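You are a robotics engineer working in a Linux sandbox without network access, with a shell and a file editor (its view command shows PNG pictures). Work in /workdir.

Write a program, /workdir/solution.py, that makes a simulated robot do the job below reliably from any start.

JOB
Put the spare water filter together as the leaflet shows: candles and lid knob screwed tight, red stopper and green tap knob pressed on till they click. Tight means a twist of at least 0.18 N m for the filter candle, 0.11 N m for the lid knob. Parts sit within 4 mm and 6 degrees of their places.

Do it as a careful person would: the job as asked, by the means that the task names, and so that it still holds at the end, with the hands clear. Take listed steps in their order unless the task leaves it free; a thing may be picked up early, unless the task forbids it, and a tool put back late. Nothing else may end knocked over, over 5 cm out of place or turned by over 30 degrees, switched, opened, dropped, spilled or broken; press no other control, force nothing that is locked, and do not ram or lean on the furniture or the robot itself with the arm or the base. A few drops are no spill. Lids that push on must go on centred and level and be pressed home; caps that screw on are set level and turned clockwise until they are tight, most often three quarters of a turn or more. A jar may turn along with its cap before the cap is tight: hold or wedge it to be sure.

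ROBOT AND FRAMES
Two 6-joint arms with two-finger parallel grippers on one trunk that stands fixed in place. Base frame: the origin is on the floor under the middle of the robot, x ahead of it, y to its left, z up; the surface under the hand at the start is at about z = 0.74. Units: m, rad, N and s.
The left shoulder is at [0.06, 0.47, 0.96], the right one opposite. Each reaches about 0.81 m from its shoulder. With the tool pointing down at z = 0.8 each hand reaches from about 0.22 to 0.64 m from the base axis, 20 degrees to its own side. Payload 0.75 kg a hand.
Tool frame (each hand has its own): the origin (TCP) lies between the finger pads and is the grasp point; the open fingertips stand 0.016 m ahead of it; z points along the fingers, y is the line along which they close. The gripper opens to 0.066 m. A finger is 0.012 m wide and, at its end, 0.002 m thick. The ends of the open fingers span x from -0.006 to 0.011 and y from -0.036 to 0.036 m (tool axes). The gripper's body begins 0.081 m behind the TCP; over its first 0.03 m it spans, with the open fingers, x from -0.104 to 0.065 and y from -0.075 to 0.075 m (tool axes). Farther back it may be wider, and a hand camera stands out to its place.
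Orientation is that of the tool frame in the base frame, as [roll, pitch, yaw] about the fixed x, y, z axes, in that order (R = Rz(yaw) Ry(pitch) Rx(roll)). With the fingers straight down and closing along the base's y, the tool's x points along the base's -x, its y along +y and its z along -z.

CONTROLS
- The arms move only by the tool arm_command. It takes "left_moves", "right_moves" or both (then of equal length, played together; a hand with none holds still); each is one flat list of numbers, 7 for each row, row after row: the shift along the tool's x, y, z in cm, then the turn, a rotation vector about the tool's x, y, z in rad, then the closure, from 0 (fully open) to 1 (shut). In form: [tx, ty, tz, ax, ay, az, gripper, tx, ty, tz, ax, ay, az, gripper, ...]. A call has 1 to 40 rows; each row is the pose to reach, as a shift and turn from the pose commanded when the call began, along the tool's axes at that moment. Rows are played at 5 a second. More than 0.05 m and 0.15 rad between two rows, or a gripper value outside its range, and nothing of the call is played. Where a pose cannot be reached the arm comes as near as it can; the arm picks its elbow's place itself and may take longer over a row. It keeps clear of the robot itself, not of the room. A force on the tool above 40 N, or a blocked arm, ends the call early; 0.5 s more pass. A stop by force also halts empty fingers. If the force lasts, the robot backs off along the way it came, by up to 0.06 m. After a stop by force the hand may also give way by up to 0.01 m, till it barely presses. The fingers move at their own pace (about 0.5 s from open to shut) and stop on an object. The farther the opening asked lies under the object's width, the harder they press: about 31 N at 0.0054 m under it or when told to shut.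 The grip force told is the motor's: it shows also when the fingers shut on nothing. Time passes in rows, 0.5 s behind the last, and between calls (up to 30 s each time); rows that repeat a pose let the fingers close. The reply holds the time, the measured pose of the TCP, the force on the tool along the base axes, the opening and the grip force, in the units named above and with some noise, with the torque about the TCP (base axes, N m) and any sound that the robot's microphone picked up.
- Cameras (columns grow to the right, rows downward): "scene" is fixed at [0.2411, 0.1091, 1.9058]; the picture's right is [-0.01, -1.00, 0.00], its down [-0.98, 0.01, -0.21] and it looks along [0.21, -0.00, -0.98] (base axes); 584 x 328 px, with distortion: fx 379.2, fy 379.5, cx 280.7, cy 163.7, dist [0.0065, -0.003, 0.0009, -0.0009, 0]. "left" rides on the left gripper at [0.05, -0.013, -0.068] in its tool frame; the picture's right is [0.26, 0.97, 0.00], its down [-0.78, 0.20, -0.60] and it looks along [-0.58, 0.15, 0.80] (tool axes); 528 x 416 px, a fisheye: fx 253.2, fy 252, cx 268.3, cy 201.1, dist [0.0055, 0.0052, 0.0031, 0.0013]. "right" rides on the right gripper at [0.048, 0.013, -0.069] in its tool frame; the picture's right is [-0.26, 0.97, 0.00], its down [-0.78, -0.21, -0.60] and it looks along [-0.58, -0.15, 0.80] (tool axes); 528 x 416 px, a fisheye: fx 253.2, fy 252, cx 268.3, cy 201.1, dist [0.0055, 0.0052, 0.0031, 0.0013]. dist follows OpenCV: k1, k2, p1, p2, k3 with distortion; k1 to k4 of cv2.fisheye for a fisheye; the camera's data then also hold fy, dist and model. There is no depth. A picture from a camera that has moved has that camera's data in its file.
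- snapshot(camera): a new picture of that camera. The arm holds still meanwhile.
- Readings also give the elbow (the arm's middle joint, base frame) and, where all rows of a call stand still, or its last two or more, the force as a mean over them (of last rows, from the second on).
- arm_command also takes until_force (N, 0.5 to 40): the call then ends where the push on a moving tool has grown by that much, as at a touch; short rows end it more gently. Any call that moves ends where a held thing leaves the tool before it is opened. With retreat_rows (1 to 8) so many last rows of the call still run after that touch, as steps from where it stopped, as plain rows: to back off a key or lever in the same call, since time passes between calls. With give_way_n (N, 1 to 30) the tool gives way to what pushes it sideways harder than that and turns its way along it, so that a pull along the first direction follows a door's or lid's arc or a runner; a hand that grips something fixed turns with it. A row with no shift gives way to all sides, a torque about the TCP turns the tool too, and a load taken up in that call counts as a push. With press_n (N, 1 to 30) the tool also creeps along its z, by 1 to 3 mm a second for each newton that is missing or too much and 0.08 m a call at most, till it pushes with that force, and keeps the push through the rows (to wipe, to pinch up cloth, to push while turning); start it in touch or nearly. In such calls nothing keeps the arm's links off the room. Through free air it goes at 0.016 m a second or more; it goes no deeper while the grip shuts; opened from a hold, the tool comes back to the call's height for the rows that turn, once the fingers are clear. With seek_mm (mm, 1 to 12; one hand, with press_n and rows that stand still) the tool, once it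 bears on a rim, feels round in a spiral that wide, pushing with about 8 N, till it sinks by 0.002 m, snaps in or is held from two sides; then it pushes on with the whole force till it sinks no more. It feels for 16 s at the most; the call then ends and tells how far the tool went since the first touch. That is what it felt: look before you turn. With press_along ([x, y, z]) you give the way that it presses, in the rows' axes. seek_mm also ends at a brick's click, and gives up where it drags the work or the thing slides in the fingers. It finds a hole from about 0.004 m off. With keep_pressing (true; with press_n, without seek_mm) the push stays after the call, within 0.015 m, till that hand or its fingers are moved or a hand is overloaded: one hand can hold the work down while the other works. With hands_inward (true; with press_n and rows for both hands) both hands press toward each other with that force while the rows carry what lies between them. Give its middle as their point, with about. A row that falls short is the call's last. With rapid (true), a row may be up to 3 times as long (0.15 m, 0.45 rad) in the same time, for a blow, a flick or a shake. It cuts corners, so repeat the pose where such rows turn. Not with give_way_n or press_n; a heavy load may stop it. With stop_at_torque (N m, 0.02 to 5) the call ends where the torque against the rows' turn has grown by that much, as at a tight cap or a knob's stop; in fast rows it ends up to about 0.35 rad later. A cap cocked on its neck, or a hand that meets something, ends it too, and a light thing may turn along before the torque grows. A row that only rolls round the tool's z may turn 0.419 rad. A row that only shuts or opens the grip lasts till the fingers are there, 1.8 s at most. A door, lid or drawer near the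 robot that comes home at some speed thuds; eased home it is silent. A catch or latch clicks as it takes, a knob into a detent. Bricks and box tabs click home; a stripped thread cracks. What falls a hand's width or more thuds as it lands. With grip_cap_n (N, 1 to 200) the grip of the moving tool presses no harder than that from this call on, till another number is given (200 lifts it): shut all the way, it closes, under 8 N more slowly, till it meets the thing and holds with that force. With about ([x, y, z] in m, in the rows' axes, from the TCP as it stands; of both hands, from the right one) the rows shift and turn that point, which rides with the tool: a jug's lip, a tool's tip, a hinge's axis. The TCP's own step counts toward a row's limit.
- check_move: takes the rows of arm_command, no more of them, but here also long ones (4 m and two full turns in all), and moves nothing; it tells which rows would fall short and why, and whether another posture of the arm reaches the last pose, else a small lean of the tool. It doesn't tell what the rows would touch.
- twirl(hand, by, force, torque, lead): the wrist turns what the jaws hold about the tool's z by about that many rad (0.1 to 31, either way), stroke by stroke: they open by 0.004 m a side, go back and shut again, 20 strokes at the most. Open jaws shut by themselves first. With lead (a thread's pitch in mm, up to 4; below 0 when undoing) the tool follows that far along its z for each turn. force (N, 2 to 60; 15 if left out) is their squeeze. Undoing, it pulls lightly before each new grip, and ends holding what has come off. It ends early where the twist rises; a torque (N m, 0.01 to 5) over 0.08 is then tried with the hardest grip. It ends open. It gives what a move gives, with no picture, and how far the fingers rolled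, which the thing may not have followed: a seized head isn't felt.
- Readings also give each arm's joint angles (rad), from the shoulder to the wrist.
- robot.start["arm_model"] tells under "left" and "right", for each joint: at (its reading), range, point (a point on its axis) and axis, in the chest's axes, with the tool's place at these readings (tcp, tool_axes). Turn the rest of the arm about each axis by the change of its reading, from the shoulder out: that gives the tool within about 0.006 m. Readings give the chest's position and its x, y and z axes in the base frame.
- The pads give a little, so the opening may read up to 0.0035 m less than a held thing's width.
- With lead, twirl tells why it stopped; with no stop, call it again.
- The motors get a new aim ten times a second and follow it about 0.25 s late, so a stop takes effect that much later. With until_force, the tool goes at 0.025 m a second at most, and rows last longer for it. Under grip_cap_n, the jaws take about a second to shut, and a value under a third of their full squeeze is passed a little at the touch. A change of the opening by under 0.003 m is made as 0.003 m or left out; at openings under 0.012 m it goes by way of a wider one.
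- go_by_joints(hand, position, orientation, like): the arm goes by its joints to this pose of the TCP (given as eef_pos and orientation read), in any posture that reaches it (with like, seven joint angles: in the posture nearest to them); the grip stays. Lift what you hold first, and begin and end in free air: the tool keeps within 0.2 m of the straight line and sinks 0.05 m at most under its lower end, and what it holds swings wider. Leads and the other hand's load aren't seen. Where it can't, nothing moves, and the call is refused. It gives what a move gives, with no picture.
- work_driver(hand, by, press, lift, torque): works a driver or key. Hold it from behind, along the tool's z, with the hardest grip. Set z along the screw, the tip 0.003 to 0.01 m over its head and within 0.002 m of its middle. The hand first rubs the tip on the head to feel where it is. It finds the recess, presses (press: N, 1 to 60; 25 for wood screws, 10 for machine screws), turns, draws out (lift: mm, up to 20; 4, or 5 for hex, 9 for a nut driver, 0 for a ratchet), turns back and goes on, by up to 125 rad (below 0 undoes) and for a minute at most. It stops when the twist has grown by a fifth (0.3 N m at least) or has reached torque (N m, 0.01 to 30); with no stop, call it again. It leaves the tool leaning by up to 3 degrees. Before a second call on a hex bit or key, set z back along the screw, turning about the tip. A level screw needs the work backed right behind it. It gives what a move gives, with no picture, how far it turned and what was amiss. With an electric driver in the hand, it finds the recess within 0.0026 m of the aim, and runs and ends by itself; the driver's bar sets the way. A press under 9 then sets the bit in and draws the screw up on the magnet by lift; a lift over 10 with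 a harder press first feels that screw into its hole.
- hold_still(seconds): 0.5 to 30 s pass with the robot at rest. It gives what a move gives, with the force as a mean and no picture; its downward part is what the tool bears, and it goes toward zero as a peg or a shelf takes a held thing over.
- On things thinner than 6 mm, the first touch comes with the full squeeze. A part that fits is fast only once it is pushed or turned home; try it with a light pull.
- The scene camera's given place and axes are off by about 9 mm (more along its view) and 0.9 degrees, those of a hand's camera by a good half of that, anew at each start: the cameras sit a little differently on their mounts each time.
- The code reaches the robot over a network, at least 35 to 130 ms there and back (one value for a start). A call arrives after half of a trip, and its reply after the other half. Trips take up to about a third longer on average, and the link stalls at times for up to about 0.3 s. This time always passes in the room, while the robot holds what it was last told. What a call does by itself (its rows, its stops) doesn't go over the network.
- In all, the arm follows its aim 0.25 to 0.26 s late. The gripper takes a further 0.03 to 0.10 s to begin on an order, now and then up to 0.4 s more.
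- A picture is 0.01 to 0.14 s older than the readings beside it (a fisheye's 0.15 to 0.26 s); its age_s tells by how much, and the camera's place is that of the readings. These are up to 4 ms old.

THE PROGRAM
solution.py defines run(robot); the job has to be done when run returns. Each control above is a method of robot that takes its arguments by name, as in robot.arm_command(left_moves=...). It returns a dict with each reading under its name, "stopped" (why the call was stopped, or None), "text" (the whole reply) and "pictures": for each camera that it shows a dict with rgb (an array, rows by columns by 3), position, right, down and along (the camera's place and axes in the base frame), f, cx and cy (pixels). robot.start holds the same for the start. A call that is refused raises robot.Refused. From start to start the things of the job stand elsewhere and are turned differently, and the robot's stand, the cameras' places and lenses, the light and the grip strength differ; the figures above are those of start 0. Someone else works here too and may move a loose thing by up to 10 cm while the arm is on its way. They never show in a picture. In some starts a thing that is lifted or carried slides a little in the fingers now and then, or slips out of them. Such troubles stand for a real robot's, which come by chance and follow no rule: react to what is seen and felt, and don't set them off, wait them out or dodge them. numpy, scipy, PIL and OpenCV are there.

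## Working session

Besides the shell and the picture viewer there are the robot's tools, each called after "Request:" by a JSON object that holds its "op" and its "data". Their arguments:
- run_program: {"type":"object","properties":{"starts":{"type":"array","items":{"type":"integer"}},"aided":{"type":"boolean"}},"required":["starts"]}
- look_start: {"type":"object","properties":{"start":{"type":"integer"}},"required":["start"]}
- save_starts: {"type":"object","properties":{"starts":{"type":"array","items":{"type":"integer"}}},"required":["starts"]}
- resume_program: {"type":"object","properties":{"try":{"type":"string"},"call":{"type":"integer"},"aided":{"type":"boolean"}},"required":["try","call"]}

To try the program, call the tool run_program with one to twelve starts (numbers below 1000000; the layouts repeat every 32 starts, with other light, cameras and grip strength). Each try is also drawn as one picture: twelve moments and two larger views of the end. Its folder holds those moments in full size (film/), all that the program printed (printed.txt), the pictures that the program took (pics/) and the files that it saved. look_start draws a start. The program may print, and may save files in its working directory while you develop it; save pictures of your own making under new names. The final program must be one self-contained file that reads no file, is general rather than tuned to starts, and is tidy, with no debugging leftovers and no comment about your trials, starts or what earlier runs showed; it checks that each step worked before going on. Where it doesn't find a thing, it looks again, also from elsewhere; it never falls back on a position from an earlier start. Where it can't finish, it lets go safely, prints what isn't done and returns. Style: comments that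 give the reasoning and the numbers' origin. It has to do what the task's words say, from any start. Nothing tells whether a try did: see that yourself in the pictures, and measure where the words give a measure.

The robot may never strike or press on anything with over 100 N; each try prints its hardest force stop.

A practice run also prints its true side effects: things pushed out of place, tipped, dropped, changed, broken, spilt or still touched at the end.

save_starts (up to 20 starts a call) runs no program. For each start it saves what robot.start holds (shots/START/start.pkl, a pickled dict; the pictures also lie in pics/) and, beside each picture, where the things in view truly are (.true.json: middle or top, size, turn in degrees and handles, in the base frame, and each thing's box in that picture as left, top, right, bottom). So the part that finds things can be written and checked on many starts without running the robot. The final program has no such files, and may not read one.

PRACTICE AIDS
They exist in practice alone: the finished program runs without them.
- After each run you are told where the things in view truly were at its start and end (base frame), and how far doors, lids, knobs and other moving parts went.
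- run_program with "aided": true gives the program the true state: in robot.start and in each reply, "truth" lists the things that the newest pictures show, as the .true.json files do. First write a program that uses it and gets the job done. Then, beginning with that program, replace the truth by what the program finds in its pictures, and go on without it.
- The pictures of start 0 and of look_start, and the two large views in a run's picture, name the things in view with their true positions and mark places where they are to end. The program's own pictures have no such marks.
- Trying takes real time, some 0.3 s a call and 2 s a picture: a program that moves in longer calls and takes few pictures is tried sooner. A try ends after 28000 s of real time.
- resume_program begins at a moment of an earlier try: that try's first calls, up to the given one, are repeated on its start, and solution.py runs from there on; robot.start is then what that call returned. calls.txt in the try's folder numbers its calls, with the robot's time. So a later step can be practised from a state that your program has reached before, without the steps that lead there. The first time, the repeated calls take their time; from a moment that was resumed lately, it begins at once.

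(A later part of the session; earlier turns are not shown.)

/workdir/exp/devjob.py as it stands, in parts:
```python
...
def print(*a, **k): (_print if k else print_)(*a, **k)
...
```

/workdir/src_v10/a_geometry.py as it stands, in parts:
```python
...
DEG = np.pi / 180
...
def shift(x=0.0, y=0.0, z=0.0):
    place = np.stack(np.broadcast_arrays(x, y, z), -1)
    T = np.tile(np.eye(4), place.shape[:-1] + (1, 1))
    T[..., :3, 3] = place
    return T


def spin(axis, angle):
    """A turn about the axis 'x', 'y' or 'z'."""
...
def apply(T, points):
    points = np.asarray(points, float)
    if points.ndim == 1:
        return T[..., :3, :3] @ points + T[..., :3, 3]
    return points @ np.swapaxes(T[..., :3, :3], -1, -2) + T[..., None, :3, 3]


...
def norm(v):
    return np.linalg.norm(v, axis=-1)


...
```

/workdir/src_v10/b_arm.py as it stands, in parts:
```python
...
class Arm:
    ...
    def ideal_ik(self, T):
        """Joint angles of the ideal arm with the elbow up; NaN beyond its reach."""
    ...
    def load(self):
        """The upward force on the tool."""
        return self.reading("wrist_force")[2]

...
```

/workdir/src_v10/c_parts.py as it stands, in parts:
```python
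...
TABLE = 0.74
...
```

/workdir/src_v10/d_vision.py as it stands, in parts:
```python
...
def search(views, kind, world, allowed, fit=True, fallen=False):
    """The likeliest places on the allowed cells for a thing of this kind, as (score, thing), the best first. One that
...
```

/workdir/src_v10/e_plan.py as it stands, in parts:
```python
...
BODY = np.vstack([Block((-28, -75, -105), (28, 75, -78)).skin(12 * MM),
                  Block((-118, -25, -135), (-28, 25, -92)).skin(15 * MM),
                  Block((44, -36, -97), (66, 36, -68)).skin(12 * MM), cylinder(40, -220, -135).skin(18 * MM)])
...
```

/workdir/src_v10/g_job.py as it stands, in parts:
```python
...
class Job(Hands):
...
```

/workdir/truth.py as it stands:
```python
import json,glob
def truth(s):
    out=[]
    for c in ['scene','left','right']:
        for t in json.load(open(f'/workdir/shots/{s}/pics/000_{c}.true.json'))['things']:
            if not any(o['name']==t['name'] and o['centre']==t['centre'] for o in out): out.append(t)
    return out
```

```bash
cd /workdir && cat src/b_arm.py; cat exp/p1.py | head -60; sed -n 1,60p lib.py
```

```text
# ----------------------------------------------------------------------------
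# The arms
# ----------------------------------------------------------------------------

# Link lengths, and the angle by which the upper arm's dog-leg sets the elbow off, as in robot.start["arm_model"].
UPPER_ARM, FOREARM, HAND, DOG_LEG = 0.3059, 0.3, 0.1997, 0.1974
SHOULDER = {"left": np.array([0.06, 0.47, 0.96]), "right": np.array([0.06, -0.47, 0.96])}
# Waist, shoulder, elbow, forearm roll, wrist pitch, wrist roll. These ranges lie inside the robot's own: they keep the
# elbow and the wrist from straightening (singular), and the hand from folding onto the forearm.
JOINT_LOW = np.array([-1.2, -1.5, 0.40, -2.2, 0.25, -2.9])
JOINT_HIGH = np.array([2.0, 1.21, 2.75, 2.2, 1.95, 2.9])
FULL_OPENING = 0.066
# The hand cameras' places in the tool frame as the robot gives them (shift, rotation vector).
GIVEN_MOUNT = {"left": twist([0.0479, -0.0127, -0.07, -0.5434, -0.4185, 1.2642]),
               "right": twist([0.0479, 0.0127, -0.07, -0.4477, -0.5825, 1.7592])}
# Half the play that friction leaves each joint when its aim is ramped to and fro (rad), without the shoulder's load.
DEAD_BAND = np.array([2.5, -1.5, 4.0, 2.3, 3.5, 2.0]) * 1e-3
# The joints' springs (N m a rad), from the force readings as single aims are moved with the hand blocked.
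STIFFNESS = np.array([70, 300, 230, 25, 72, 7])


class Link:
    """The robot and its newest readings."""

    def __init__(self, robot):
        self.robot = robot
        self.reply = robot.start
        self.sounds = []

    def call(self, control, **arguments):
        try:
            reply = getattr(self.robot, control)(**arguments)
        except self.robot.Refused as refusal:
            raise Mishap(f"{control} was refused: {refusal}") from refusal
        if "left_eef_pos" in reply:
            self.reply = reply
        self.sounds += re.findall(r"heard: (.*)", reply["text"])
        return reply


class Arm:
    """One arm, addressed in true poses.

    The joints read off by constant angles and the shoulder stands a little off its place, so the true pose of the
    tool is base * (ideal arm at reading + offsets). Both, and the camera's mount, are found by adjust().

    Rows are relative to a commanded pose that is never told. `aim` stands for it: the posture in which the joints would
    come to rest without friction or touch. It is put right after every free move, which also takes up the arm's sag.
    """

    def __init__(self, link, side):
        self.link, self.side = link, side
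        self.sign = 1 if side == "right" else -1
        self.shoulder = SHOULDER[side]
        self.offsets, self.base, self.mount = np.zeros(6), np.eye(4), GIVEN_MOUNT[side]
        self.cast = None
        self.aim = self.q
        self.closure = 0.0
        self.held, self.grip_width = None, 0.0

    # Kinematics

    def chain(self, q):
        """The frames after each joint of the ideal arm; the last is the tool's."""
        q = np.asarray(q, float)
        waist = shift(*self.shoulder) @ spin("z", self.sign * q[..., 0])
        upper = waist @ spin("y", q[..., 1] + DOG_LEG)
        elbow = upper @ shift(z=UPPER_ARM) @ spin("y", q[..., 2] - DOG_LEG)
        roll = elbow @ shift(z=FOREARM) @ spin("z", self.sign * q[..., 3])
        wrist = roll @ spin("y", q[..., 4])
        return waist, upper, elbow, roll, wrist, wrist @ spin("z", self.sign * q[..., 5]) @ shift(z=HAND)

    def ideal_ik(self, T):
        """Joint angles of the ideal arm with the elbow up; NaN beyond its reach."""
        wrist = T[..., :3, 3] - HAND * T[..., :3, 2] - self.shoulder
        d = norm(wrist)
        waist = np.arctan2(wrist[..., 1], wrist[..., 0])
        line = np.arctan2(norm(wrist[..., :2]), wrist[..., 2])
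        with np.errstate(invalid="ignore"):
            upper = line - np.arccos((UPPER_ARM**2 + d * d - FOREARM**2) / (2 * UPPER_ARM * d))
            fore = line + np.arccos((FOREARM**2 + d * d - UPPER_ARM**2) / (2 * FOREARM * d))
        M = spin("y", -fore) @ spin("z", -waist) @ T
        return np.stack([self.sign * waist, upper - DOG_LEG, fore - upper + DOG_LEG,
                         self.sign * np.arctan2(M[..., 1, 2], M[..., 0, 2]),
                         np.arctan2(norm(M[..., :2, 2]), M[..., 2, 2]),
                         self.sign * np.arctan2(M[..., 2, 1], -M[..., 2, 0])], -1)

    def fk(self, q):
        return self.base @ self.chain(q + self.offsets)[-1]

    def ik(self, T):
        return self.ideal_ik(inv(self.base) @ T) - self.offsets

    def strain(self, q):
        """How awkward a posture is: 0 well inside the joints' ranges, infinite outside them."""
        room = np.minimum(q - JOINT_LOW, JOINT_HIGH - q)
        cost = (np.clip(1 - room / [0.2, 0.2, 0.3, 0.9, 0.4, 0.4], 0, 1) ** 2).sum(-1)
        return np.where((room >= 0).all(-1), cost, np.inf)

    # Readings

    def reading(self, name):
        return self.link.reply[f"{self.side}_{name}"]

    @property
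    def q(self):
        """The joint readings, taken from the pose reading, which is the less noisy of the two."""
        axes = Rotation.from_euler("xyz", self.reading("orientation")).as_matrix()
        q = self.ideal_ik(pose(self.reading("eef_pos"), axes))
        coarse = np.delete(np.array(self.reading("joint angles"), float), 2)
        return q if abs(q - coarse).max() < 0.03 else coarse

    @property
    def tool(self):
        return self.fk(self.q)

    @property
    def width(self):
        return self.reading("grip_width")

    @property
    def emptied(self):
        """Whether the fingers have closed in since they took hold."""
        return self.width < max(self.grip_width - 2.5 * MM, self.grip_width / 2)

    @property
    def load(self):
        """The upward force on the tool."""
        return self.reading("wrist_force")[2]

    @property
    def twist(self):
        """The torque with which the tool turns something clockwise about its z."""
        return -self.chain(self.q)[-1][:3, 2] @ self.reading("torque")

    # Motion

    def rows(self, aims, closures):
        """Rows for arm_command that lead through these joint aims."""
        steps = inv(self.chain(self.aim)[-1]) @ self.chain(aims)[-1]
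        turns = Rotation.from_matrix(steps[:, :3, :3]).as_rotvec()
        return np.c_[steps[:, :3, 3] * 100, turns, np.broadcast_to(closures, len(aims))].ravel().tolist()

    def play(self, aims, closures=None, free=True, **options):
        """One arm_command; `free` says that the hand bears on nothing. Returns why it was stopped, or None."""
        closures = np.atleast_1d(self.closure if closures is None else closures)
        before = self.q
        reply = self.link.call("arm_command", **{f"{self.side}_moves": self.rows(aims, closures)}, **options)
        self.closure = float(closures[-1])
        if reply["stopped"]:
            self.aim = self.q  # the robot has put the commanded pose about where the tool is
            if self.held and "left the tool" in reply["stopped"]:
                raise Mishap(f"the {self.held.name} slipped out of the fingers")
        else:
            self.aim = self.reckon_aim(before, aims) if free else aims[-1]
        return reply["stopped"]

    def nudge(self, aim, rows=3):
        """A small step in or near touch. The row is repeated, so that the force is read as a mean."""
        return self.play(np.array([aim] * rows), free=False)

    def relax(self):
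        """Take the load off the joints' springs, so that nothing jumps when the fingers open."""
        self.follow([self.q], 0.02, free=False)

    def band(self):
        """How far friction lets each joint rest to either side of its aim; the shoulder's band grows with its load."""
        reach = norm((self.chain(self.q)[3][:3, 3] - self.shoulder)[:2])
        return DEAD_BAND + [0, 0.028 * reach, 0, 0, 0, 0]

    def reckon_aim(self, rest, aims):
        """The aim after a free move from the posture `rest`: a joint that has just been driven along trails it by the
        whole of its band, any other lies within its band."""
        band, heading = self.band(), np.zeros(6)
        for aim in aims:
            pulled = np.clip(rest, aim - band, aim + band)
            heading = np.where(pulled != rest, np.sign(pulled - rest), heading)
            rest = pulled
        driven = (heading != 0) & (abs(aims[-1] - rest) > 0.9 * band)
        return self.q + np.where(driven, heading * band, np.clip(aims[-1] - self.q, -band, band))

    def follow(self, path, speed=0.04, **options):
        """Play a line through joint aims, easing in and out; speed is in m a row."""
        path = np.vstack([self.aim, path])
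        fine = np.vstack([np.linspace(a, b, 24, endpoint=False) for a, b in zip(path, path[1:])] + [path[-1]])
        T = self.chain(fine)[-1]
        cosine = (np.einsum("nij,nij->n", T[1:, :3, :3], T[:-1, :3, :3]) - 1) / 2
        effort = np.maximum(norm(np.diff(T[:, :3, 3], axis=0)) / speed,
                            np.arccos(np.clip(cosine, -1, 1)) / min(0.12, 5 * speed))
        length = np.r_[0, np.cumsum(effort + 1e-9)]
        pace = np.ones(int(np.ceil(length[-1])))
        if len(pace) > 2:
            pace = np.r_[0.3, 0.7, pace[2:], 0.7, 0.3]
        marks = np.cumsum(pace) / pace.sum() * length[-1]
        aims = np.stack([np.interp(marks, length, column) for column in fine.T], 1)
        # 20 rows of 0.12 rad keep a call's rotation vectors clear of their wrap at pi.
        for start in range(0, len(aims), 20):
            stopped = self.play(aims[start:start + 20], **options)
            if stopped:
                return stopped
        return None

    def glide(self, T, speed=0.02, **options):
        """Move the tool along a straight line to T, each joint aimed ahead by its friction."""
        start = self.tool
        step = untwist(inv(start) @ T)
        count = int(norm(step[:3]) / 0.015 + norm(step[3:]) / 0.1) + 1
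        line = self.ik(np.array([start @ twist(step * (k + 1) / count) for k in range(count)]))
        if not np.isfinite(line).all():
            raise Mishap(f"a straight move leaves the {self.side} arm's reach")
        line[:, 5] = np.unwrap(np.r_[self.q[5], line[:, 5]])[1:]
        return self.follow(self.lead(line), speed, **options)

    def lead(self, line):
        """Aims that make the joints follow this line; one that has next to no way to go is left alone."""
        heading = np.sign(np.diff(np.vstack([self.q, line]), axis=0))
        matters = abs(line - self.q) > 2e-3
        return np.where(matters, line + heading * self.band(), self.aim)

    def settle(self, T, tolerance=1.2 * MM):
        """Glide to T until the readings agree; a turn counts by what it does 0.1 m from the TCP. Returns whether the
        arm was stopped."""
        for _ in range(4):
            miss = untwist(inv(T) @ self.tool)
            if max(norm(miss[:3]), 0.1 * norm(miss[3:])) > tolerance and self.glide(T):
                return True
        return False

    def slopes(self, point):
        """How a point that rides with the tool moves with each joint."""
        q = self.q
        return (apply(self.fk(q + 1e-4 * np.eye(6)), point) - apply(self.fk(q), point)).T / 1e-4

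    def wrist_aim(self, point, move):
        """Aims that shift a riding point sideways by `move` with the wrist alone, whose steps are the finest."""
        slope = self.slopes(point)[:2, 3:]
        step = np.linalg.solve(slope.T @ slope + np.diag([1e-3, 1e-3, 0.1]), slope.T @ move[:2])
        step = np.r_[0, 0, 0, np.clip(step, -0.02, 0.02)]
        return np.where(abs(step) > 1e-3, self.q + step + np.sign(step) * self.band(), self.aim)

    def trim(self, point, goal, tolerance=0.4 * MM):
        """Bring a riding point over goal."""
        for _ in range(5):
            miss = goal - apply(self.tool, point)
            if norm(miss[:2]) < tolerance or self.play(self.wrist_aim(point, miss)[None]):
                return

    def sink(self, point, goal, step):
        """Lower a riding point by a small step. Only the shoulder goes down and the wrist keeps the point over goal,
        so that the other joints' jerks stay out of it and a blocked step does not push sideways."""
        slope = self.slopes(point)[:, 1]
        turn = -step / slope[2]
        aim = self.wrist_aim(point, goal - apply(self.tool, point) - slope * turn)
        aim[1] = max(aim[1], self.q[1] + self.band()[1]) + turn
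        return self.nudge(aim)

    def spring(self, force):
        """How far the aims must lie beyond the joints for the tool to press straight down with that force."""
        return -force * self.slopes(np.zeros(3))[2] / STIFFNESS

    def grip(self, opening):
        closure = float(np.clip(1 - opening / FULL_OPENING, 0, 1))
        if closure != self.closure:
            self.play(np.array([self.aim] * 2), closure, free=False)
exec(open('lib.py').read()); import time,sys,os,traceback
from truth import truth
def fake(s):
    class Rb: pass
    rb=Rb(); rb.start=pickle.load(open(f'shots/{s}/start.pkl','rb')); link=Link(rb)
    class FA(Arm):
        q=property(lambda self:self._q if hasattr(self,'_q') else PARK); width=property(lambda self:getattr(self,'_w',0.066))
    P=Planner([FA(link,'left'),FA(link,'right')]); tt=truth(s)
    for t in tt:
        if t['name'] not in NAMES: continue
        th=from_truth(t)
        if th.kind in (CANDLE,STOPPER):
            r=th.kind.rests[0]; th.T=shift(*t['centre'][:2],TABLE)@spin('z',t['yaw']*DEG+np.pi/2)@shift(*-apply(r,th.kind.middle)[:2])@r
        P.world.append(th)
    hx=P.things(HOLDER)[0].T[0,3]; edge=min([0.19,0.24,0.29],key=lambda e:abs(hx-0.13-e))
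    if s in (9,23): edge={9:0.19,23:0.24}[s]
    hy=P.things(HOLDER)[0].T[1,3] if s!=23 else -0.385; P.table=np.maximum(np.minimum(CELLS[...,0]-edge,0.65-abs(CELLS[...,1]-hy-0.337)),0)
    return P
def go(P,arm,T,log):
    for o in P.arms:
        if o is not arm: o._q=PARK
    up,ac,dn=P.route(arm,T); arm._q=arm.ik(T)
    if len(ac)>1: log.append('via')
def carry_out(P,thing0,log,seat=None,**k):
    for n in range(7):
        m=P.next_move(thing0,seat,**k); thing=m.thing
        arm,tool,target,hold=m.arm,m.tool,m.target,m.hold; arm._w=hold.opening; thing.hold=hold
        go(P,arm,shift(z=0.05)@tool if np.isfinite(arm.strain(arm.ik(shift(z=0.05)@tool))) else shift(z=0.03)@tool,log); arm._q=arm.ik(tool); arm._w=hold.width
        thing.put(inv(tool)@thing.T,arm=arm); arm.held=thing
        t2=P.seating_turn(arm,target); T=t2.T@inv(thing.T); go(P,arm,shift(z=0.025)@T,log); arm._q=arm.ik(T)
        thing.put(t2.T,target.carrier); arm.held=None; arm._w=hold.release; thing.fitted=target is seat; thing.rested.append(thing.middle)
        log.append(f"{thing.name[:5] if n==0 or thing is not thing0 else ''}{'*' if hold is not HOLDS[thing.kind] else ''}{arm.side[0].upper()}{lean_of(tool)/DEG:.0f}>{lean_of(T)/DEG:.0f}"+('' if target is seat else 'H' if target.carrier else '(%.2f,%.2f)'%tuple(thing.middle[:2]))+(f'c{m.cost:.0f}' if m.cost>15 else ''))
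        if target is seat or seat is None: return
    raise Trouble('loop')
def whole(s):
    global P
    P=fake(s); log=[]; t0=time.time(); one=lambda k:P.things(k)[0]
    try:
        crock=one(CROCK); site=P.choose_site(crock); log.append('site(%.2f,%.2f|%.2f,%.2f)'%(*site[:2],*[norm((site-a.shoulder)[:2]) for a in P.arms])); room=P.swept(crock,site)
        for n in range(14):
            w=P.in_the_way(crock,site)
            if not w: break
            carry_out(P,w[0][0],log,takers=w[0][1],keep_clear=w[0][2])
        for n in range(4):
            if norm((crock.T[:3,3]-site)[:2])<0.005: break
            m,leg=P.drag_leg(crock,site); arm,tool=m.arm,m.tool; crock.T=shift(*leg)@crock.T; log.append(f'drag{arm.side[0]}{lean_of(tool)/DEG:.0f}:{norm(leg):.2f}')
        ch=one(CHAMBER)
        for t,seat in [(one(TAP_KNOB),Seat(crock,PEG)),*[(t,Seat(crock,shift(z=.022))) for t in P.things(CARTRIDGE)],(one(COLLAR),Seat(crock,shift(z=.112))),(ch,Seat(crock,shift(z=.1217),True)),
            (one(STOPPER),Seat(ch,STOPPER_HOLE@shift(z=.0038))),*[(t,Seat(ch,k@shift(z=.003))) for t,k in zip(P.things(SEAL),SOCKETS)],*[(t,Seat(ch,k@shift(z=.004))) for t,k in zip(P.things(CANDLE),SOCKETS)],
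            (one(LID),Seat(ch,shift(z=.087))),*[(t,Seat(one(LID),shift(z=.034))) for t in P.things(LID_KNOB)]]:
            carry_out(P,t,log,seat)
    except Exception as e: log.append(f'!!! {type(e).__name__} {e} '+traceback.format_exc().split('\n')[-4][-60:])
    print(s,f'{time.time()-t0:.0f}s',' '.join(log),flush=True)
for s in map(int,sys.argv[1:]): whole(s)
import glob
exec(''.join(open(f).read() for f in sorted(glob.glob('/workdir/src/*.py'))+['/workdir/exp/dev.py']))
import os
def load_view(run, n):
    """(view, job-like world, truth) of a dev picture"""
    side, lens, width, s, truth = pickle.load(open(f'/workdir/runs/{run}/view_{n:04d}.pkl', 'rb'))
    class Rb: pass
    rb = Rb(); rb.start = dict(pickle.load(open('/workdir/shots/0/start.pkl', 'rb'))); rb.start[side + '_grip_width'] = width
    job = Job(rb); restore(job, s); arm = [a for a in job.arms if a.side == side][0]
    return View(arm, lens), job, truth
_d = open('/workdir/exp/devjob.py').read()
KINDS = {k.name: k for k in (CROCK, CHAMBER, LID, COLLAR, CARTRIDGE, SEAL, TAP_KNOB, LID_KNOB, STOPPER, CANDLE, HOLDER, LEAFLET)}
exec(_d[_d.index('ALL_HOLDS ='):_d.index('# ---- end of shared')])
def load_ck(path):
    class Rb: pass
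    rb = Rb(); rb.start = dict(pickle.load(open('/workdir/shots/0/start.pkl', 'rb'))); job = Job(rb); restore(job, pickle.load(open('/workdir/runs/' + path, 'rb')))
    return job
def survey_of(run):
    fs = sorted(glob.glob(f'/workdir/runs/{run}/view_*.pkl'))[:18]
    class Rb: pass
    rb = Rb(); rb.start = dict(pickle.load(open('/workdir/shots/0/start.pkl', 'rb'))); job = Job(rb); views = []; truth = {}
    for f in fs:
        side, lens, width, s, tt = pickle.load(open(f, 'rb'))
        views.append(View([a for a in job.arms if a.side == side][0], lens))
    from truth import truth as T_
    return job, views, T_(int(run.split('start')[1]) % 32)
```

```bash
cd /workdir && cat src/a_geometry.py | head -40; cat src/c_parts.py
```

```text
"""Puts the spare water filter together, in the leaflet's order.

1. Both hand cameras survey the table. Models of the parts are fitted to the pictures together with each arm's joint
   offsets and camera mount, which brings the readings' error of several millimetres and degrees down to about one.
2. The crock is drawn to a place over which a hand can point straight down.
3. Each part is looked at, taken, looked at in the hand and over its seat, and felt into place. A part that lies, or is
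   out of one arm's reach, is set down on the way: on the table, or upright in the candle holder.
4. Each step is checked: a click by its sound, a screw by its turns and its twist, the rest by looking. After a mishap
   the hands are freed, what has gone astray is looked for, and the step is begun anew.

Units are m, rad and N unless a name or comment says otherwise.
"""
import re
from itertools import product

import cv2
import numpy as np
from scipy.optimize import linear_sum_assignment
from scipy.spatial import ConvexHull
from scipy.spatial.transform import Rotation

MM = 0.001
DEG = np.pi / 180
UP = np.array([0.0, 0.0, 1.0])


class Mishap(Exception):
    """Something went otherwise than planned; the step is begun anew."""


class Trouble(Exception):
    """A step that cannot be done; the message says why."""


# ----------------------------------------------------------------------------
# Rigid motions. Poses are 4x4 matrices; leading axes hold batches of them.
# ----------------------------------------------------------------------------

def shift(x=0.0, y=0.0, z=0.0):
    place = np.stack(np.broadcast_arrays(x, y, z), -1)


# ----------------------------------------------------------------------------
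# Shapes. Lengths are given in mm, measured from the parts' outlines in hand-camera pictures.
# ----------------------------------------------------------------------------

TABLE = 0.74


def circle(count):
    angles = np.linspace(0, 2 * np.pi, int(count), endpoint=False)
    return np.c_[np.cos(angles), np.sin(angles), 0 * angles]


class Solid:
    """A solid of revolution about the z axis of `at`. Its (radius, height) profile has the material on its left."""

    CELL, BORDER = 0.5 * MM, 50 * MM

    def __init__(self, profile, colour=None, at=np.eye(4)):
        self.profile, self.colour, self.at, self.back = millimetres(*profile), colour, at, inv(at)
        self.edges = np.diff(self.profile, axis=0)
        self.normals = unit(self.edges[:, ::-1] * [1, -1])
        self.field = None

    def distance(self, points):
        """Signed distance from the surface, looked up in a table; it levels off at BORDER."""
        if self.field is None:
            corners = (self.profile + self.BORDER) / self.CELL
            whole = np.vstack([corners, (corners * [-1, 1] + [2 * self.BORDER / self.CELL, 0])])
            inside = np.zeros(np.ceil(corners.max(0) + self.BORDER / self.CELL).astype(int)[::-1], np.uint8)
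            cv2.fillPoly(inside, list(np.round(whole).astype(np.int32).reshape(2, -1, 2)), 1)
            self.field = self.CELL * (cv2.distanceTransform(1 - inside, cv2.DIST_L2, 5)
                                      - cv2.distanceTransform(inside, cv2.DIST_L2, 5))
        p = apply(self.back, points)
        cells = [np.clip((v + self.BORDER) / self.CELL + 0.5, 0, n - 1).astype(int)
                 for v, n in zip((p[:, 2], np.hypot(p[:, 0], p[:, 1])), self.field.shape)]
        return self.field[cells[0], cells[1]]

    def hides(self, points, eye):
        """Which points this solid hides from the eye: the rays are cut with each cone and disc of its surface."""
        p = apply(self.back, points)
        ray = apply(self.back, eye) - p
        length = norm(ray)[:, None]
        (px, py, pz), (dx, dy, dz) = p.T[:, :, None], (ray / length).T[:, :, None]
        (r0, z0), (dr, rise) = self.profile[:-1].T, self.edges.T
        with np.errstate(all="ignore"):
            t = (z0 - pz) / dz
            along = (np.hypot(px + t * dx, py + t * dy) - r0) / dr
            hit = (rise == 0) & (t > MM) & (t < length) & (along > 0) & (along < 1)
            slope = dr / rise
            r = r0 + slope * (pz - z0)
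            a, b = dx * dx + dy * dy - (slope * dz) ** 2, px * dx + py * dy - r * slope * dz
            root = np.sqrt(b * b - a * (px * px + py * py - r * r))
            for t in ((-b - root) / a, (-b + root) / a):
                along = (pz + t * dz - z0) / rise
                hit |= (t > MM) & (t < length) & (along > 0) & (along < 1)
        return hit.any(1)

    def skin(self, gap=4 * MM):
        rings = [start + edge * f for start, edge in zip(self.profile, self.edges)
                 for f in np.arange(0, 1, min(1, 3 * gap / norm(edge)))]
        return apply(self.at, np.vstack([circle(1 + 2 * np.pi * r / gap) * r + UP * z for r, z in rings]))

    def outline(self, eye, gap):
        """Points where the surface turns away from the eye, and the directions that lead out of the silhouette."""
        eye = apply(self.back, eye)
        points, outward = [], []
        for i, (r, z) in enumerate(self.profile[:-1]):
            before, after = self.normals[i - 1], self.normals[i]
            if r > 0 and before[0] * after[1] - before[1] * after[0] > 0:
                e = circle(np.clip(2 * np.pi * r / gap, 16, 120))
                p = e * r + UP * z
                n0, n1 = e * before[0] + UP * before[1], e * after[0] + UP * after[1]
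                turns = (n0 * (eye - p)).sum(1) * (n1 * (eye - p)).sum(1) < 0
                points.append(p[turns])
                outward.append(across(e[:, [1, 0, 2]] * [-1, 1, 0], eye - p, n0 + n1)[turns])
            cosine = (r - after[1] * (eye[2] - z) / max(after[0], 1e-9)) / (norm(eye[:2]) + 1e-9)
            if after[0] > 0.1 and abs(cosine) < 1:
                count = max(1, int(norm(self.edges[i]) / gap))
                line = self.profile[i] + (np.arange(count)[:, None] + 0.5) / count * self.edges[i]
                for angle in np.arctan2(eye[1], eye[0]) + np.arccos(cosine) * np.array([1, -1]):
                    e = np.array([np.cos(angle), np.sin(angle), 0])
                    points.append(line[:, :1] * e + line[:, 1:] * UP)
                    outward.append(np.tile(e * after[0] + UP * after[1], (count, 1)))
        points, outward = apply(self.at, np.vstack(points)), np.vstack(outward) @ self.at[:3, :3].T
        return points, outward


class Ring:
    """A circle on a surface where a colour ends. `facing` is the surface's normal and `outward` leads out of the
    colour, both as (radial, axial)."""

    def __init__(self, radius, height, facing, outward, colour, at=np.eye(4)):
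        self.radius, self.height, self.colour, self.at = radius * MM, height * MM, colour, at
        self.facing, self.outward = facing, outward

    def outline(self, eye, gap):
        e = circle(np.clip(2 * np.pi * self.radius / gap, 16, 120))
        p = e * self.radius + UP * self.height
        sight = unit(apply(inv(self.at), eye) - p)
        seen = ((e * self.facing[0] + UP * self.facing[1]) * sight).sum(1) > 0.25
        outward = across(e[:, [1, 0, 2]] * [-1, 1, 0], sight, e * self.outward[0] + UP * self.outward[1])
        return apply(self.at, p[seen]), outward[seen] @ self.at[:3, :3].T


def across(tangent, sight, side):
    """The direction across an edge as the eye sees it, toward the given side."""
    n = unit(np.cross(tangent, sight))
    return n * np.sign((n * side).sum(1))[:, None]


class Block:
    """A box between two corners."""

    def __init__(self, low, high, colour=None, at=np.eye(4)):
        (self.low, self.high), self.colour, self.at, self.back = millimetres(low, high), colour, at, inv(at)

    def distance(self, points):
        p = apply(self.back, points)
        out = np.maximum(self.low - p, p - self.high)
        return norm(np.maximum(out, 0)) + np.minimum(out.max(1), 0)

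    def hides(self, points, eye):
        p = apply(self.back, points)
        with np.errstate(all="ignore"):
            t = (np.array([self.low, self.high])[:, None] - p) / (apply(self.back, eye) - p)
        return np.maximum(t.min(0).max(1), 0.01) < np.minimum(t.max(0).min(1), 1)

    def skin(self, gap=8 * MM):
        axes = [np.linspace(a, b, int((b - a) / gap) + 2) for a, b in zip(self.low, self.high)]
        p = np.stack(np.meshgrid(*axes), -1).reshape(-1, 3)
        return apply(self.at, p[((p == self.low) | (p == self.high)).sum(1) >= 2])

    def outline(self, eye, gap):
        """The border of the -y face: that of a thin sheet seen from its front."""
        (x0, y, z0), (x1, _, z1) = self.low, self.high
        corners = apply(self.at, [(x0, y, z0), (x1, y, z0), (x1, y, z1), (x0, y, z1)])
        sides = np.repeat(np.roll(corners, -1, 0) - corners, 20, 0)
        points = np.repeat(corners, 20, 0) + sides * np.tile(np.linspace(0.05, 0.95, 20), 4)[:, None]
        return points, across(sides, eye - points, points - corners.mean(0))


def cylinder(radius, low, high, colour=None, at=np.eye(4)):
    return Solid([(0, low), (radius, low), (radius, high), (0, high)], colour, at)


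class Kind:
    """A sort of thing.

    solids: the room that it takes up
    marks: what it is seen by, if not by its solids; `aloft` replaces them when it is in the hand or on its side
    keys: marks that show how a round thing is turned
    rest, tipped: how it stands or lies on the table, and how after falling over
    stud, bore: the length of the stud, or the radius of the hole, at its foot
    floor: the height at which it would catch a small thing that is dropped on it
    """

    def __init__(self, name, solids, marks=None, aloft=None, keys=(), rest=np.eye(4), tipped=None,
                 stud=0, bore=0, floor=0):
        self.name, self.solids, self.marks, self.aloft, self.keys = name, solids, marks or solids, aloft, list(keys)
        self.rests = [rest] if tipped is None else [rest, tipped]
        self.stud, self.bore, self.floor = millimetres(stud, bore, floor)
        self.skin = np.vstack([solid.skin() for solid in solids])
        low, high = self.skin.min(0), self.skin.max(0)
        self.middle, self.radius, self.height = (low + high) / 2, high[0], high[2]
        self.reach = norm(self.skin - self.middle).max()
        self.big = self.reach > 0.07


class Thing:
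    """A thing of the job. T is its pose in the base frame, or in the tool frame while an arm holds it. It moves with
    its carrier, the thing on which it sits. There it may be fitted (as the leaflet wants it), and fast (screwed or
    snapped on) too. If it is astray, it has to be looked for."""

    def __init__(self, kind, T):
        self.kind, self.marks = kind, kind.marks
        self.carrier, self.offset = None, T
        self.arm = self.hold = self.bound_for = None
        self.fitted = self.fast = self.pivots = self.astray = False
        self.rested = []  # where it has been set down
        self.turned = 0.0  # how far it has been screwed
        self.in_sight = 0  # how many points of its outline showed at the last look

    @property
    def T(self):
        return self.offset if self.carrier is None else self.carrier.T @ self.offset

    @T.setter
    def T(self, T):
        self.offset = T if self.carrier is None else inv(self.carrier.T) @ T

    def put(self, T, carrier=None, arm=None):
        self.carrier, self.arm = carrier, arm
        self.T = T

    @property
    def name(self):
        return self.kind.name

    @property
    def middle(self):
        return apply(self.T, self.kind.middle)

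    @property
    def lies(self):
        return self.T[2, 2] < 0.9

    @property
    def shown(self):
        return self.kind.aloft if self.kind.aloft and (self.arm or self.lies) else self.marks

    @property
    def root(self):
        return self if self.carrier is None else self.carrier.root

    def distance(self, points):
        p = apply(inv(self.T), points)
        return np.min([solid.distance(p) for solid in self.kind.solids], 0)


def lying(height, droop=0.0):
    """On its side, the axis along x; `height` is that of the thing's origin, `droop` the tilt of its top."""
    return shift(z=height * MM) @ spin("y", np.pi / 2 + droop)


# Each thing's origin is on its axis at its lowest point as built in; z is up. The crock's tap points along -y, and
# the leaflet has the chamber's candle sockets on the tap's side and the stopper's hole opposite.
PEG = shift(0, -0.1205, 0.056)
STOPPER_HOLE = shift(0, 0.036)
SOCKETS = [shift(x, -0.012) for x in (-0.030, 0.030)]
HOLDER_HOLES = [shift(x, 0, 0.016) for x in (-0.062, 0.0023, 0.0623)]
SIDEWAYS, UPWARD = (1, 0), (0, 1)

TAP = [cylinder(8, 78, 112, "white", shift(z=0.040) @ spin("x", np.pi / 2)),
       Solid([(0, -40), (5, -40), (10, -24), (10, -2), (4, -2), (4, 7), (0, 7)], "white", PEG)]
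CROCK_SHELL = Solid([(0, 0), (74, 0), (78, 5), (78, 120), (72, 120), (72, 22), (5, 22), (5, 35), (0, 35)])
CROCK = Kind("crock", [CROCK_SHELL] + TAP, [Solid([(0, 2), (74.4, 2), (77.8, 5.3), (78, 119.5), (0, 119.5)], "cream")],
             keys=TAP, floor=22)
CHAMBER = Kind("upper chamber",
               [Solid([(0, 0), (62, 0), (62, 10), (75, 11), (76, 95), (72, 95), (72, 14), (59, 13), (59, 4), (0, 4)])],
               [Solid([(0, 0), (62, 0), (62, 10), (75, 11.7), (76, 95), (0, 95)], "sky")],
               keys=[Ring(9.5, 6.5, UPWARD, SIDEWAYS, "brass", socket) for socket in SOCKETS],
               tipped=lying(75.5), floor=4)
LID_BODY = Solid([(0, 0), (68, 0), (68, 8), (77, 8), (77, 10.3), (11.2, 18), (11.2, 34), (0, 34)], "sky")
LID = Kind("lid", [LID_BODY, cylinder(3, 34, 44)], [LID_BODY], floor=14)
COLLAR = Kind("collar",
              [Solid([(66.2, 0), (71, 0), (71, 8), (80.8, 8), (80.5, 19.7), (66.2, 19.7), (66.2, 0)], "blue")])
CARTRIDGE = Kind("cartridge", [Solid([(0, 0), (21.8, 0), (21.8, 74), (20, 76), (0, 76)], "white")],
                 tipped=lying(21.8), bore=5.5)
SEAL = Kind("seal", [Solid([(9.7, 0), (18.2, 0), (18.2, 10), (9.7, 10), (9.7, 0)], "black")])
TAP_KNOB = Kind("tap knob", [Solid([(0, 0), (11.8, 0), (11.3, 19), (0, 19)], "green")], tipped=lying(11.7), bore=4)
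# The lid knob's side mirrors the table and merges with its own shadow there, so it is found by its top.
LID_KNOB_BODY = Solid([(0, 0), (15.7, 0), (15.7, 19.5), (10, 21.3), (0, 22)], "gloss")
LID_KNOB = Kind("lid knob", [LID_KNOB_BODY], [Ring(15.7, 19.5, UPWARD, SIDEWAYS, "grey")], aloft=[LID_KNOB_BODY],
                tipped=lying(15.7), bore=3.3)
STOPPER = Kind("stopper", [Solid([(0, 0), (4.5, 0), (4.5, 6), (11, 6), (11, 10), (7, 10), (7, 41), (0, 41)], "red")],
               rest=lying(12.2, 7.4 * DEG), stud=6)
CANDLE_FOOT = [(0, 0), (4, 0), (4, 8), (18, 8), (18, 18)]
CANDLE_STONE = [(17.3, 18), (17.3, 72), (16.4, 76), (14.3, 79.2), (11, 81.4), (7, 82), (0, 82)]
CANDLE = Kind("candle", [Solid(CANDLE_FOOT + CANDLE_STONE)],
              [Solid([(0, 18)] + CANDLE_STONE, "stone"), Solid(CANDLE_FOOT + [(0, 18)], "blue")],
              rest=lying(18.5, 1.5 * DEG), stud=8.5)
HOLDER = Kind("holder", [Block((-90, -28, 0), (90, 28, 16))],
              [Ring(5.5, 0, UPWARD, SIDEWAYS, "hole", hole) for hole in HOLDER_HOLES], floor=16)
LEAFLET_SHEET = Block((-210, 0, 0), (210, 4, 297), "white", shift(y=-0.0965) @ spin("x", -27 * DEG))
LEAFLET = Kind("leaflet", [LEAFLET_SHEET, Block((-210, -20, 0), (210, 96, 140))], [LEAFLET_SHEET])

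# A finger's cross-sections in the tool frame: z, then x from and to, then y from and to beyond half the opening.
FINGER = millimetres((15.1, -0.8, 9.4, -0.1, 0), (5.2, -4.7, 12, 1.1, 3.5), (-14.9, -10.7, 15.5, 2.4, 13.4),
                     (-38.6, -19.1, 20.6, 4.7, 22.5), (-46.8, -21.9, 28.1, 5.4, 23.7), (-53.4, -24.3, 28.7, 6.1, 24.3),
                     (-63, -20, 22, 7, 26), (-81, -20, 20, 7, 27))


def finger_corners(opening, steps):
    """The four long edges of both fingers, as an array of finger, section, corner, xyz."""
    marks = np.arange(0, len(FINGER) - 1 + 1e-9, 1 / steps)
    z, x0, x1, y0, y1 = (np.interp(marks, np.arange(len(FINGER)), column) for column in FINGER.T)
    return np.array([np.stack([np.c_[x, side * (y + opening / 2), z]
                               for x, y in ((x0, y0), (x1, y0), (x1, y1), (x0, y1))], 1) for side in (1, -1)])
```

```bash
cd /workdir; cat > /tmp/r.py <<'EOF'
exec(open('lib.py').read())
st=pickle.load(open('shots/0/start.pkl','rb'))
m=st['arm_model']['right']
for j in (m if isinstance(m,list) else m.get('joints',m)): print(j)
class Rb: pass
rb=Rb(); rb.start=st; job=Job(rb); arm=job.arms[1]
for lean in (30,35,40,45,50,55,60,70):
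  for z in (0.75,):
    out=[]
    for lo,hi in ((0.40,1.21),(0.30,1.21),(0.22,1.21),(0.30,1.25),(0.22,1.25),(0.22,1.5)):
        best=0
        for r in np.arange(0.6,0.82,0.001):
            T=shift(0.06+r,-0.47,z)@spin('y',np.pi-lean*DEG)
            q=arm.ideal_ik(T)
            if np.isfinite(q).all() and q[2]>lo and q[1]<hi: best=r; qq=q
        out.append('%.3f(w%.2f)'%(best,qq[4]))
    T=shift(0,0,z)@spin('y',np.pi-lean*DEG); T2=T@spin('z',np.pi)
    print(lean,z,out,'body low', (apply(T,BODY)[:,2].min()-TABLE).round(3),T[2,0].round(2),(apply(T2,BODY)[:,2].min()-TABLE).round(3),T2[2,0].round(2))
EOF
PYTHONPATH=/workdir python3 /tmp/r.py
```

```text
  File "/tmp/r.py", line 1, in <module>
    exec(open('lib.py').read())
    ~~~~^^^^^^^^^^^^^^^^^^^^^^^
  File "<string>", line 2, in <module>
  File "<string>", line 16, in <module>
ModuleNotFoundError: No module named 'cv2'
```

```bash
cd /workdir && python3 -c "
import pickle
st=pickle.load(open('shots/0/start.pkl','rb'))
m=st['arm_model']['right']
for k,v in m.items(): print(k,v)
"
```

```text
at [0.96604, 0.56165, 0.0, 1.02276, 0.0, 1.5769, 0.96028]
range [[-3.05433, 3.05433], [-1.81514, 1.22173], [0.0, 0.0], [0.03491, 3.10669], [-3.05433, 3.05433], [-1.8326, 2.19911], [-3.05433, 3.05433]]
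point [[0.06, -0.47, -0.0481], [0.06, -0.47, 0.0], [0.06, -0.47, 0.0], [0.1795, -0.2971, 0.2222], [0.2932, -0.1326, 0.2195], [0.35, -0.0503, 0.2181], [0.3489, -0.052, 0.1134]]
axis [[0.0, 0.0, 1.0], [-0.8227, 0.5685, 0.0], [0.0, 0.0, 0.0], [-0.8227, 0.5685, 0.0], [0.5685, 0.8226, -0.0135], [-0.8227, 0.5685, -0.0001], [-0.0111, -0.0161, -0.9998]]
slides [False, False, False, False, False, False, False]
tcp [0.3479, -0.0535, 0.0184]
tool_axes [[-0.9999, -0.0049, 0.0103], [-0.0051, 0.9999, -0.0161], [-0.0103, -0.0161, -0.9998]]
```

```bash
cd /workdir && cat > /tmp/m.py <<'EOF'
import glob,re,numpy as np
from truth import truth
def d(p): return min(np.hypot(p[0]-0.06,p[1]-s) for s in (0.47,-0.47))
L=sorted((round(d(t['centre']),3),s,t['name']) for s in range(32) for t in truth(s) if t['name'] not in ('water filter leaflet',) and ('seal' in t['name'] or 'knob' in t['name'] or 'stopper' in t['name'] or 'candle' in t['name'] or 'cartridge' in t['name']))
print(L[::-1][:14])
R=[]
for f in glob.glob('runs/0[23]*/log.txt'):
    for l in open(f):
        m=re.search(r'MOVED (.*?) \[(.*?)\] \[(.*?)\]',l)
        if m:
            a,b=[np.array(x.split(),float) for x in m.groups()[1:]]
            if np.linalg.norm(a-b)>0.025 and abs(a[2]-b[2])<0.002: R.append((round(d(b),3),round(d(a),3),m.group(1),f[5:-8],np.linalg.norm(a-b).round(3)))
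for r in sorted(R)[::-1][:14]: print(r)
print(len(R))
EOF
python3 /tmp/m.py
```

```text
[(np.float64(0.737), 18, 'filter candle'), (np.float64(0.725), 17, 'tap knob'), (np.float64(0.721), 20, 'filter candle'), (np.float64(0.719), 28, 'mineral cartridge'), (np.float64(0.711), 13, 'candle seal'), (np.float64(0.704), 15, 'tap knob'), (np.float64(0.701), 17, 'candle seal'), (np.float64(0.685), 28, 'candle seal'), (np.float64(0.68), 11, 'candle seal'), (np.float64(0.651), 26, 'candle seal'), (np.float64(0.65), 20, 'candle seal'), (np.float64(0.645), 18, 'candle seal'), (np.float64(0.638), 18, 'blanking stopper'), (np.float64(0.625), 30, 'filter candle')]
(np.float64(0.845), np.float64(0.829), 'upper chamber', '030_start110', np.float64(0.094))
(np.float64(0.647), np.float64(0.521), 'candle seal', '033_start143', np.float64(0.142))
(np.float64(0.617), np.float64(0.555), 'mineral cartridge', '031_start109', np.float64(0.132))
(np.float64(0.604), np.float64(0.553), 'filter collar', '028_start118', np.float64(0.065))
(np.float64(0.593), np.float64(0.639), 'filter crock', '037_start153', np.float64(0.055))
(np.float64(0.584), np.float64(0.582), 'candle seal', '029_start97', np.float64(0.224))
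(np.float64(0.582), np.float64(0.645), 'candle seal', '030_start114', np.float64(0.068))
(np.float64(0.577), np.float64(0.645), 'candle seal', '029_start97', np.float64(0.387))
(np.float64(0.571), np.float64(0.68), 'candle seal', '031_start107', np.float64(0.121))
(np.float64(0.555), np.float64(0.525), 'mineral cartridge', '031_start109', np.float64(0.106))
(np.float64(0.551), np.float64(0.504), 'filter crock', '031_start107', np.float64(0.056))
(np.float64(0.538), np.float64(0.476), 'filter crock', '038_start163', np.float64(0.084))
(np.float64(0.523), np.float64(0.539), 'filter crock', '038_start163', np.float64(0.045))
(np.float64(0.509), np.float64(0.477), 'filter crock', '037_start163', np.float64(0.063))
21
```

```bash
cd /workdir && head -c 1500 runs/040_start201/calls.txt; echo; grep -n -i "stopp\|block" runs/040_start201/calls.txt | cut -c1-250 | head -40; ls runs/040_start201/pics | wc -l; ls runs/040_start201/film
```

```text
1 3.2 s arm_command
2 5.8 s arm_command
3 7.6 s arm_command
4 8.4 s arm_command
5 8.5 s snapshot
6 12.6 s arm_command
7 13.4 s arm_command
8 13.5 s snapshot
9 18.0 s arm_command
10 18.9 s arm_command
11 19.0 s snapshot
12 22.6 s arm_command
13 23.4 s arm_command
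14 23.6 s snapshot
15 26.2 s arm_command
16 27.0 s arm_command
17 27.1 s snapshot
18 29.5 s arm_command
19 30.3 s arm_command
20 30.4 s snapshot
21 33.4 s arm_command
22 34.2 s arm_command
23 34.3 s snapshot
24 39.1 s arm_command
25 40.0 s arm_command
26 41.0 s arm_command
27 41.1 s snapshot
28 45.8 s arm_command
29 49.0 s arm_command
30 49.8 s arm_command
31 49.9 s snapshot
32 54.5 s arm_command
33 57.0 s arm_command
34 58.8 s arm_command
35 59.6 s arm_command
36 59.7 s snapshot
37 63.8 s arm_command
38 64.6 s arm_command
39 64.7 s snapshot
40 69.2 s arm_command
41 70.0 s arm_command
42 70.1 s snapshot
43 73.7 s arm_command
44 74.5 s arm_command
45 74.6 s snapshot
46 77.2 s arm_command
47 78.0 s arm_command
48 78.2 s snapshot
49 80.5 s arm_command
50 81.3 s arm_command
51 81.5 s snapshot
52 84.3 s arm_command
53 85.1 s arm_command
54 85.2 s snapshot
55 89.8 s arm_command
56 90.6 s arm_command
57 91.7 s arm_command
58 91.8 s snapshot
59 96.4 s arm_command
60 99.6 s arm_command
61 100.5 s arm_command
62 100.6 s snapshot
63 105.2 s arm_command
64 107.6 s arm_command
65 134.2 s arm_command
66 139.1 s arm_command
67 140.9 s arm_command
68 141.8 s arm_command
69 142.6 s arm_command
70 143.4 s arm_command
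71 143.5 s snapsho
316
00_0s.png
01_55s.png
02_142s.png
03_221s.png
04_343s.png
05_529s.png
06_810s.png
07_998s.png
08_1228s.png
09_1512s.png
10_1962s.png
11_2327s.png
```

View /workdir/runs/040_start201/film.png

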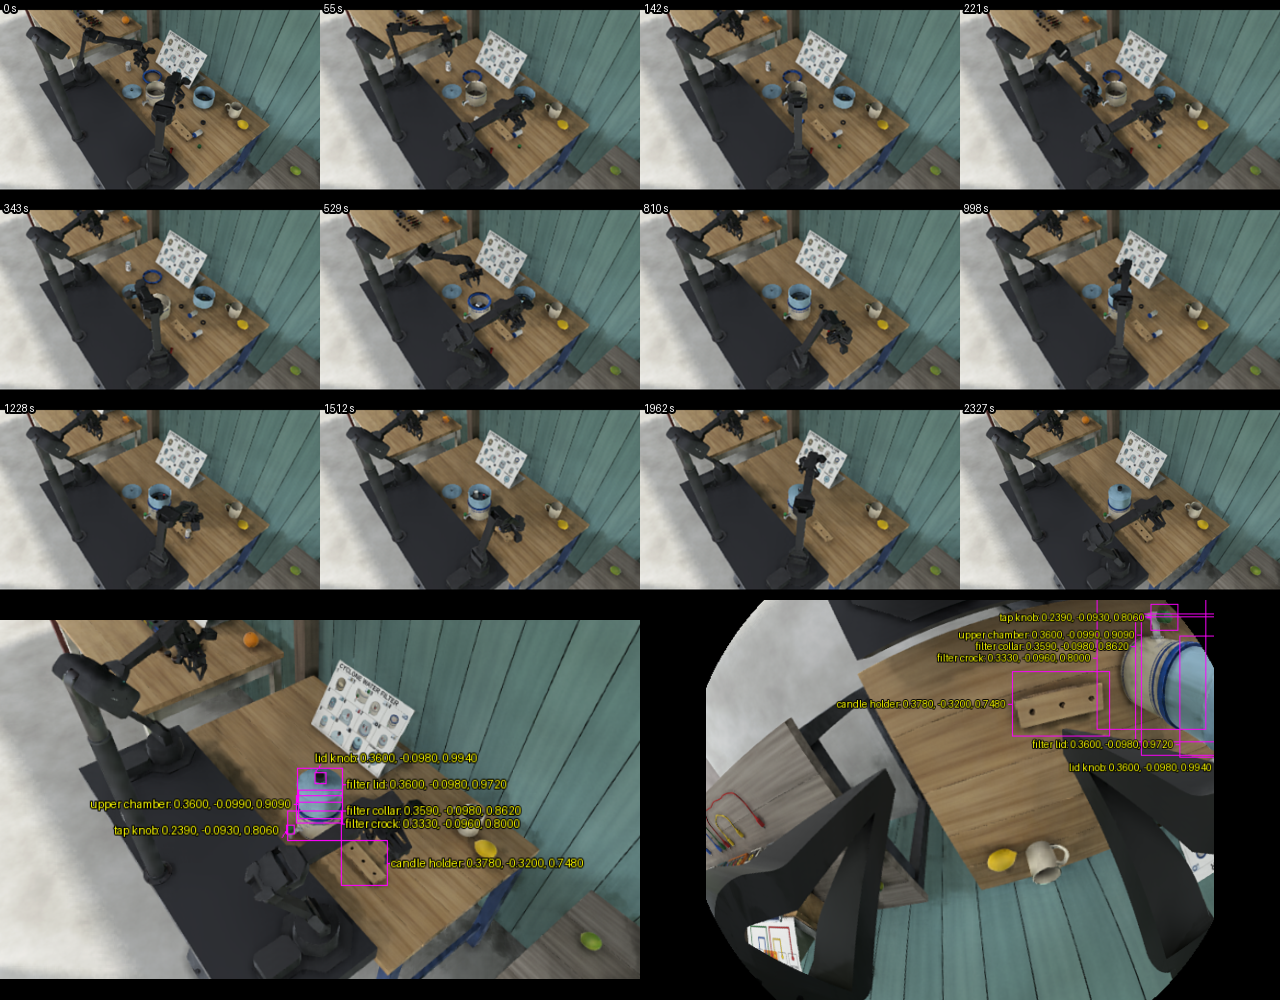

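```bash
cd /workdir && ls runs/040_start201/pics | head -8; cat runs/040_start201/pics/$(ls runs/040_start201/pics | grep json | sed -n 30p); echo; cat > /tmp/c.py <<'EOF'
import sys,json,glob,numpy as np
run=sys.argv[1]; a,b=map(float,sys.argv[2:4])
calls=[l.split() for l in open(f'runs/{run}/calls.txt')]
snaps=[c for c in calls if c[3]=='snapshot']
js=sorted(glob.glob(f'runs/{run}/pics/*.json')); js=[j for j in js if not j.split('/')[-1].startswith('000')]
print(len(snaps),len(js))
for c,j in zip(snaps,js):
    if a<float(c[1])<b:
        d=json.load(open(j)); print(c[0],c[1],j.split('/')[-1],np.round(d['position'],3),np.round(d['along'],2))
EOF
python3 /tmp/c.py 040_start201 520 830
```

```text
000_left.json
000_left.png
000_right.json
000_right.png
000_scene.json
000_scene.png
006_left.json
006_left.png
{"position": [0.5141, -0.4121, 0.8227], "right": [-0.9734, 0.1735, 0.15], "down": [0.18, 0.173, 0.9684], "along": [0.1421, 0.9696, -0.1996], "f": 253.2, "cx": 268.3, "cy": 201.1, "fy": 252.0, "dist": [0.0055, 0.0052, 0.0031, 0.0013], "model": "fisheye", "age_s": 0.249}
155 155
370 531.9 1431_left.json [0.322 0.28  0.846] [-0.06 -0.92 -0.4 ]
374 536.4 1439_left.json [ 0.328 -0.017  1.049] [ 0.37 -0.83 -0.42]
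383 550.9 1460_left.json [ 0.364 -0.019  1.18 ] [ 0.1   0.1  -0.99]
387 555.4 1467_right.json [ 0.325 -0.126  1.185] [ 0.63  0.05 -0.78]
393 562.0 1472_right.json [ 0.349 -0.11   1.196] [ 0.22 -0.36 -0.91]
397 566.1 1476_right.json [ 0.248 -0.055  1.172] [ 0.6  -0.55 -0.58]
406 575.7 147_left.json [0.329 0.39  0.852] [-0.6  -0.34 -0.72]
423 593.9 1483_right.json [0.28  0.055 0.878] [-0.53  0.15 -0.84]
428 600.4 1495_right.json [0.28  0.052 0.854] [-0.53  0.14 -0.84]
433 606.7 1500_right.json [ 0.401 -0.085  1.098] [-0.54 -0.05 -0.84]
437 609.9 151_left.json [0.292 0.088 0.952] [-0.59 -0.32 -0.74]
454 628.8 156_left.json [0.292 0.09  0.837] [-0.6  -0.33 -0.73]
458 633.1 1652_right.json [ 0.258 -0.096  0.995] [-0.52  0.15 -0.84]
463 639.4 1655_right.json [ 0.17  -0.025  0.978] [-0.11 -0.38 -0.92]
473 651.0 1658_right.json [ 0.33  -0.129  1.231] [-0.32  0.27 -0.91]
482 667.5 1662_right.json [ 0.203 -0.08   1.188] [ 0.23 -0.13 -0.96]
505 692.1 1668_right.json [ 0.304 -0.093  1.12 ] [ 0.65  0.03 -0.76]
509 696.1 1692_right.json [ 0.235 -0.061  0.99 ] [-0.1   0.35 -0.93]
513 700.7 1698_right.json [ 0.21  -0.156  0.979] [-0.05  0.75 -0.66]
517 705.2 1702_right.json [ 0.33  -0.13   1.231] [-0.32  0.27 -0.91]
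522 711.8 1705_right.json [ 0.203 -0.08   1.188] [ 0.23 -0.13 -0.96]
525 715.4 175_right.json [ 0.41  -0.069  0.971] [-0.38  0.41 -0.83]
529 720.6 202_right.json [ 0.258 -0.099  0.997] [-0.53  0.15 -0.84]
532 723.6 206_right.json [ 0.374 -0.23   0.998] [-0.38  0.41 -0.83]
538 735.3 210_right.json [ 0.445 -0.088  0.999] [-0.29  0.13 -0.95]
550 748.1 214_right.json [0.326 0.016 0.998] [-0.31 -0.04 -0.95]
556 756.8 218_right.json [ 0.263 -0.08   1.012] [-0.51 -0.16 -0.84]
570 774.6 222_right.json [ 0.147 -0.063  0.997] [ 0.1  -0.4  -0.91]
574 778.6 233_right.json [ 0.351 -0.468  0.88 ] [ 0.55 -0.16 -0.82]
580 786.4 249_right.json [ 0.35  -0.467  0.859] [ 0.54 -0.15 -0.83]
589 796.0 259_right.json [ 0.262 -0.11   0.967] [-0.34  0.36 -0.87]
597 810.1 287_left.json [ 0.352 -0.063  0.975] [-0.41  0.03 -0.91]
```

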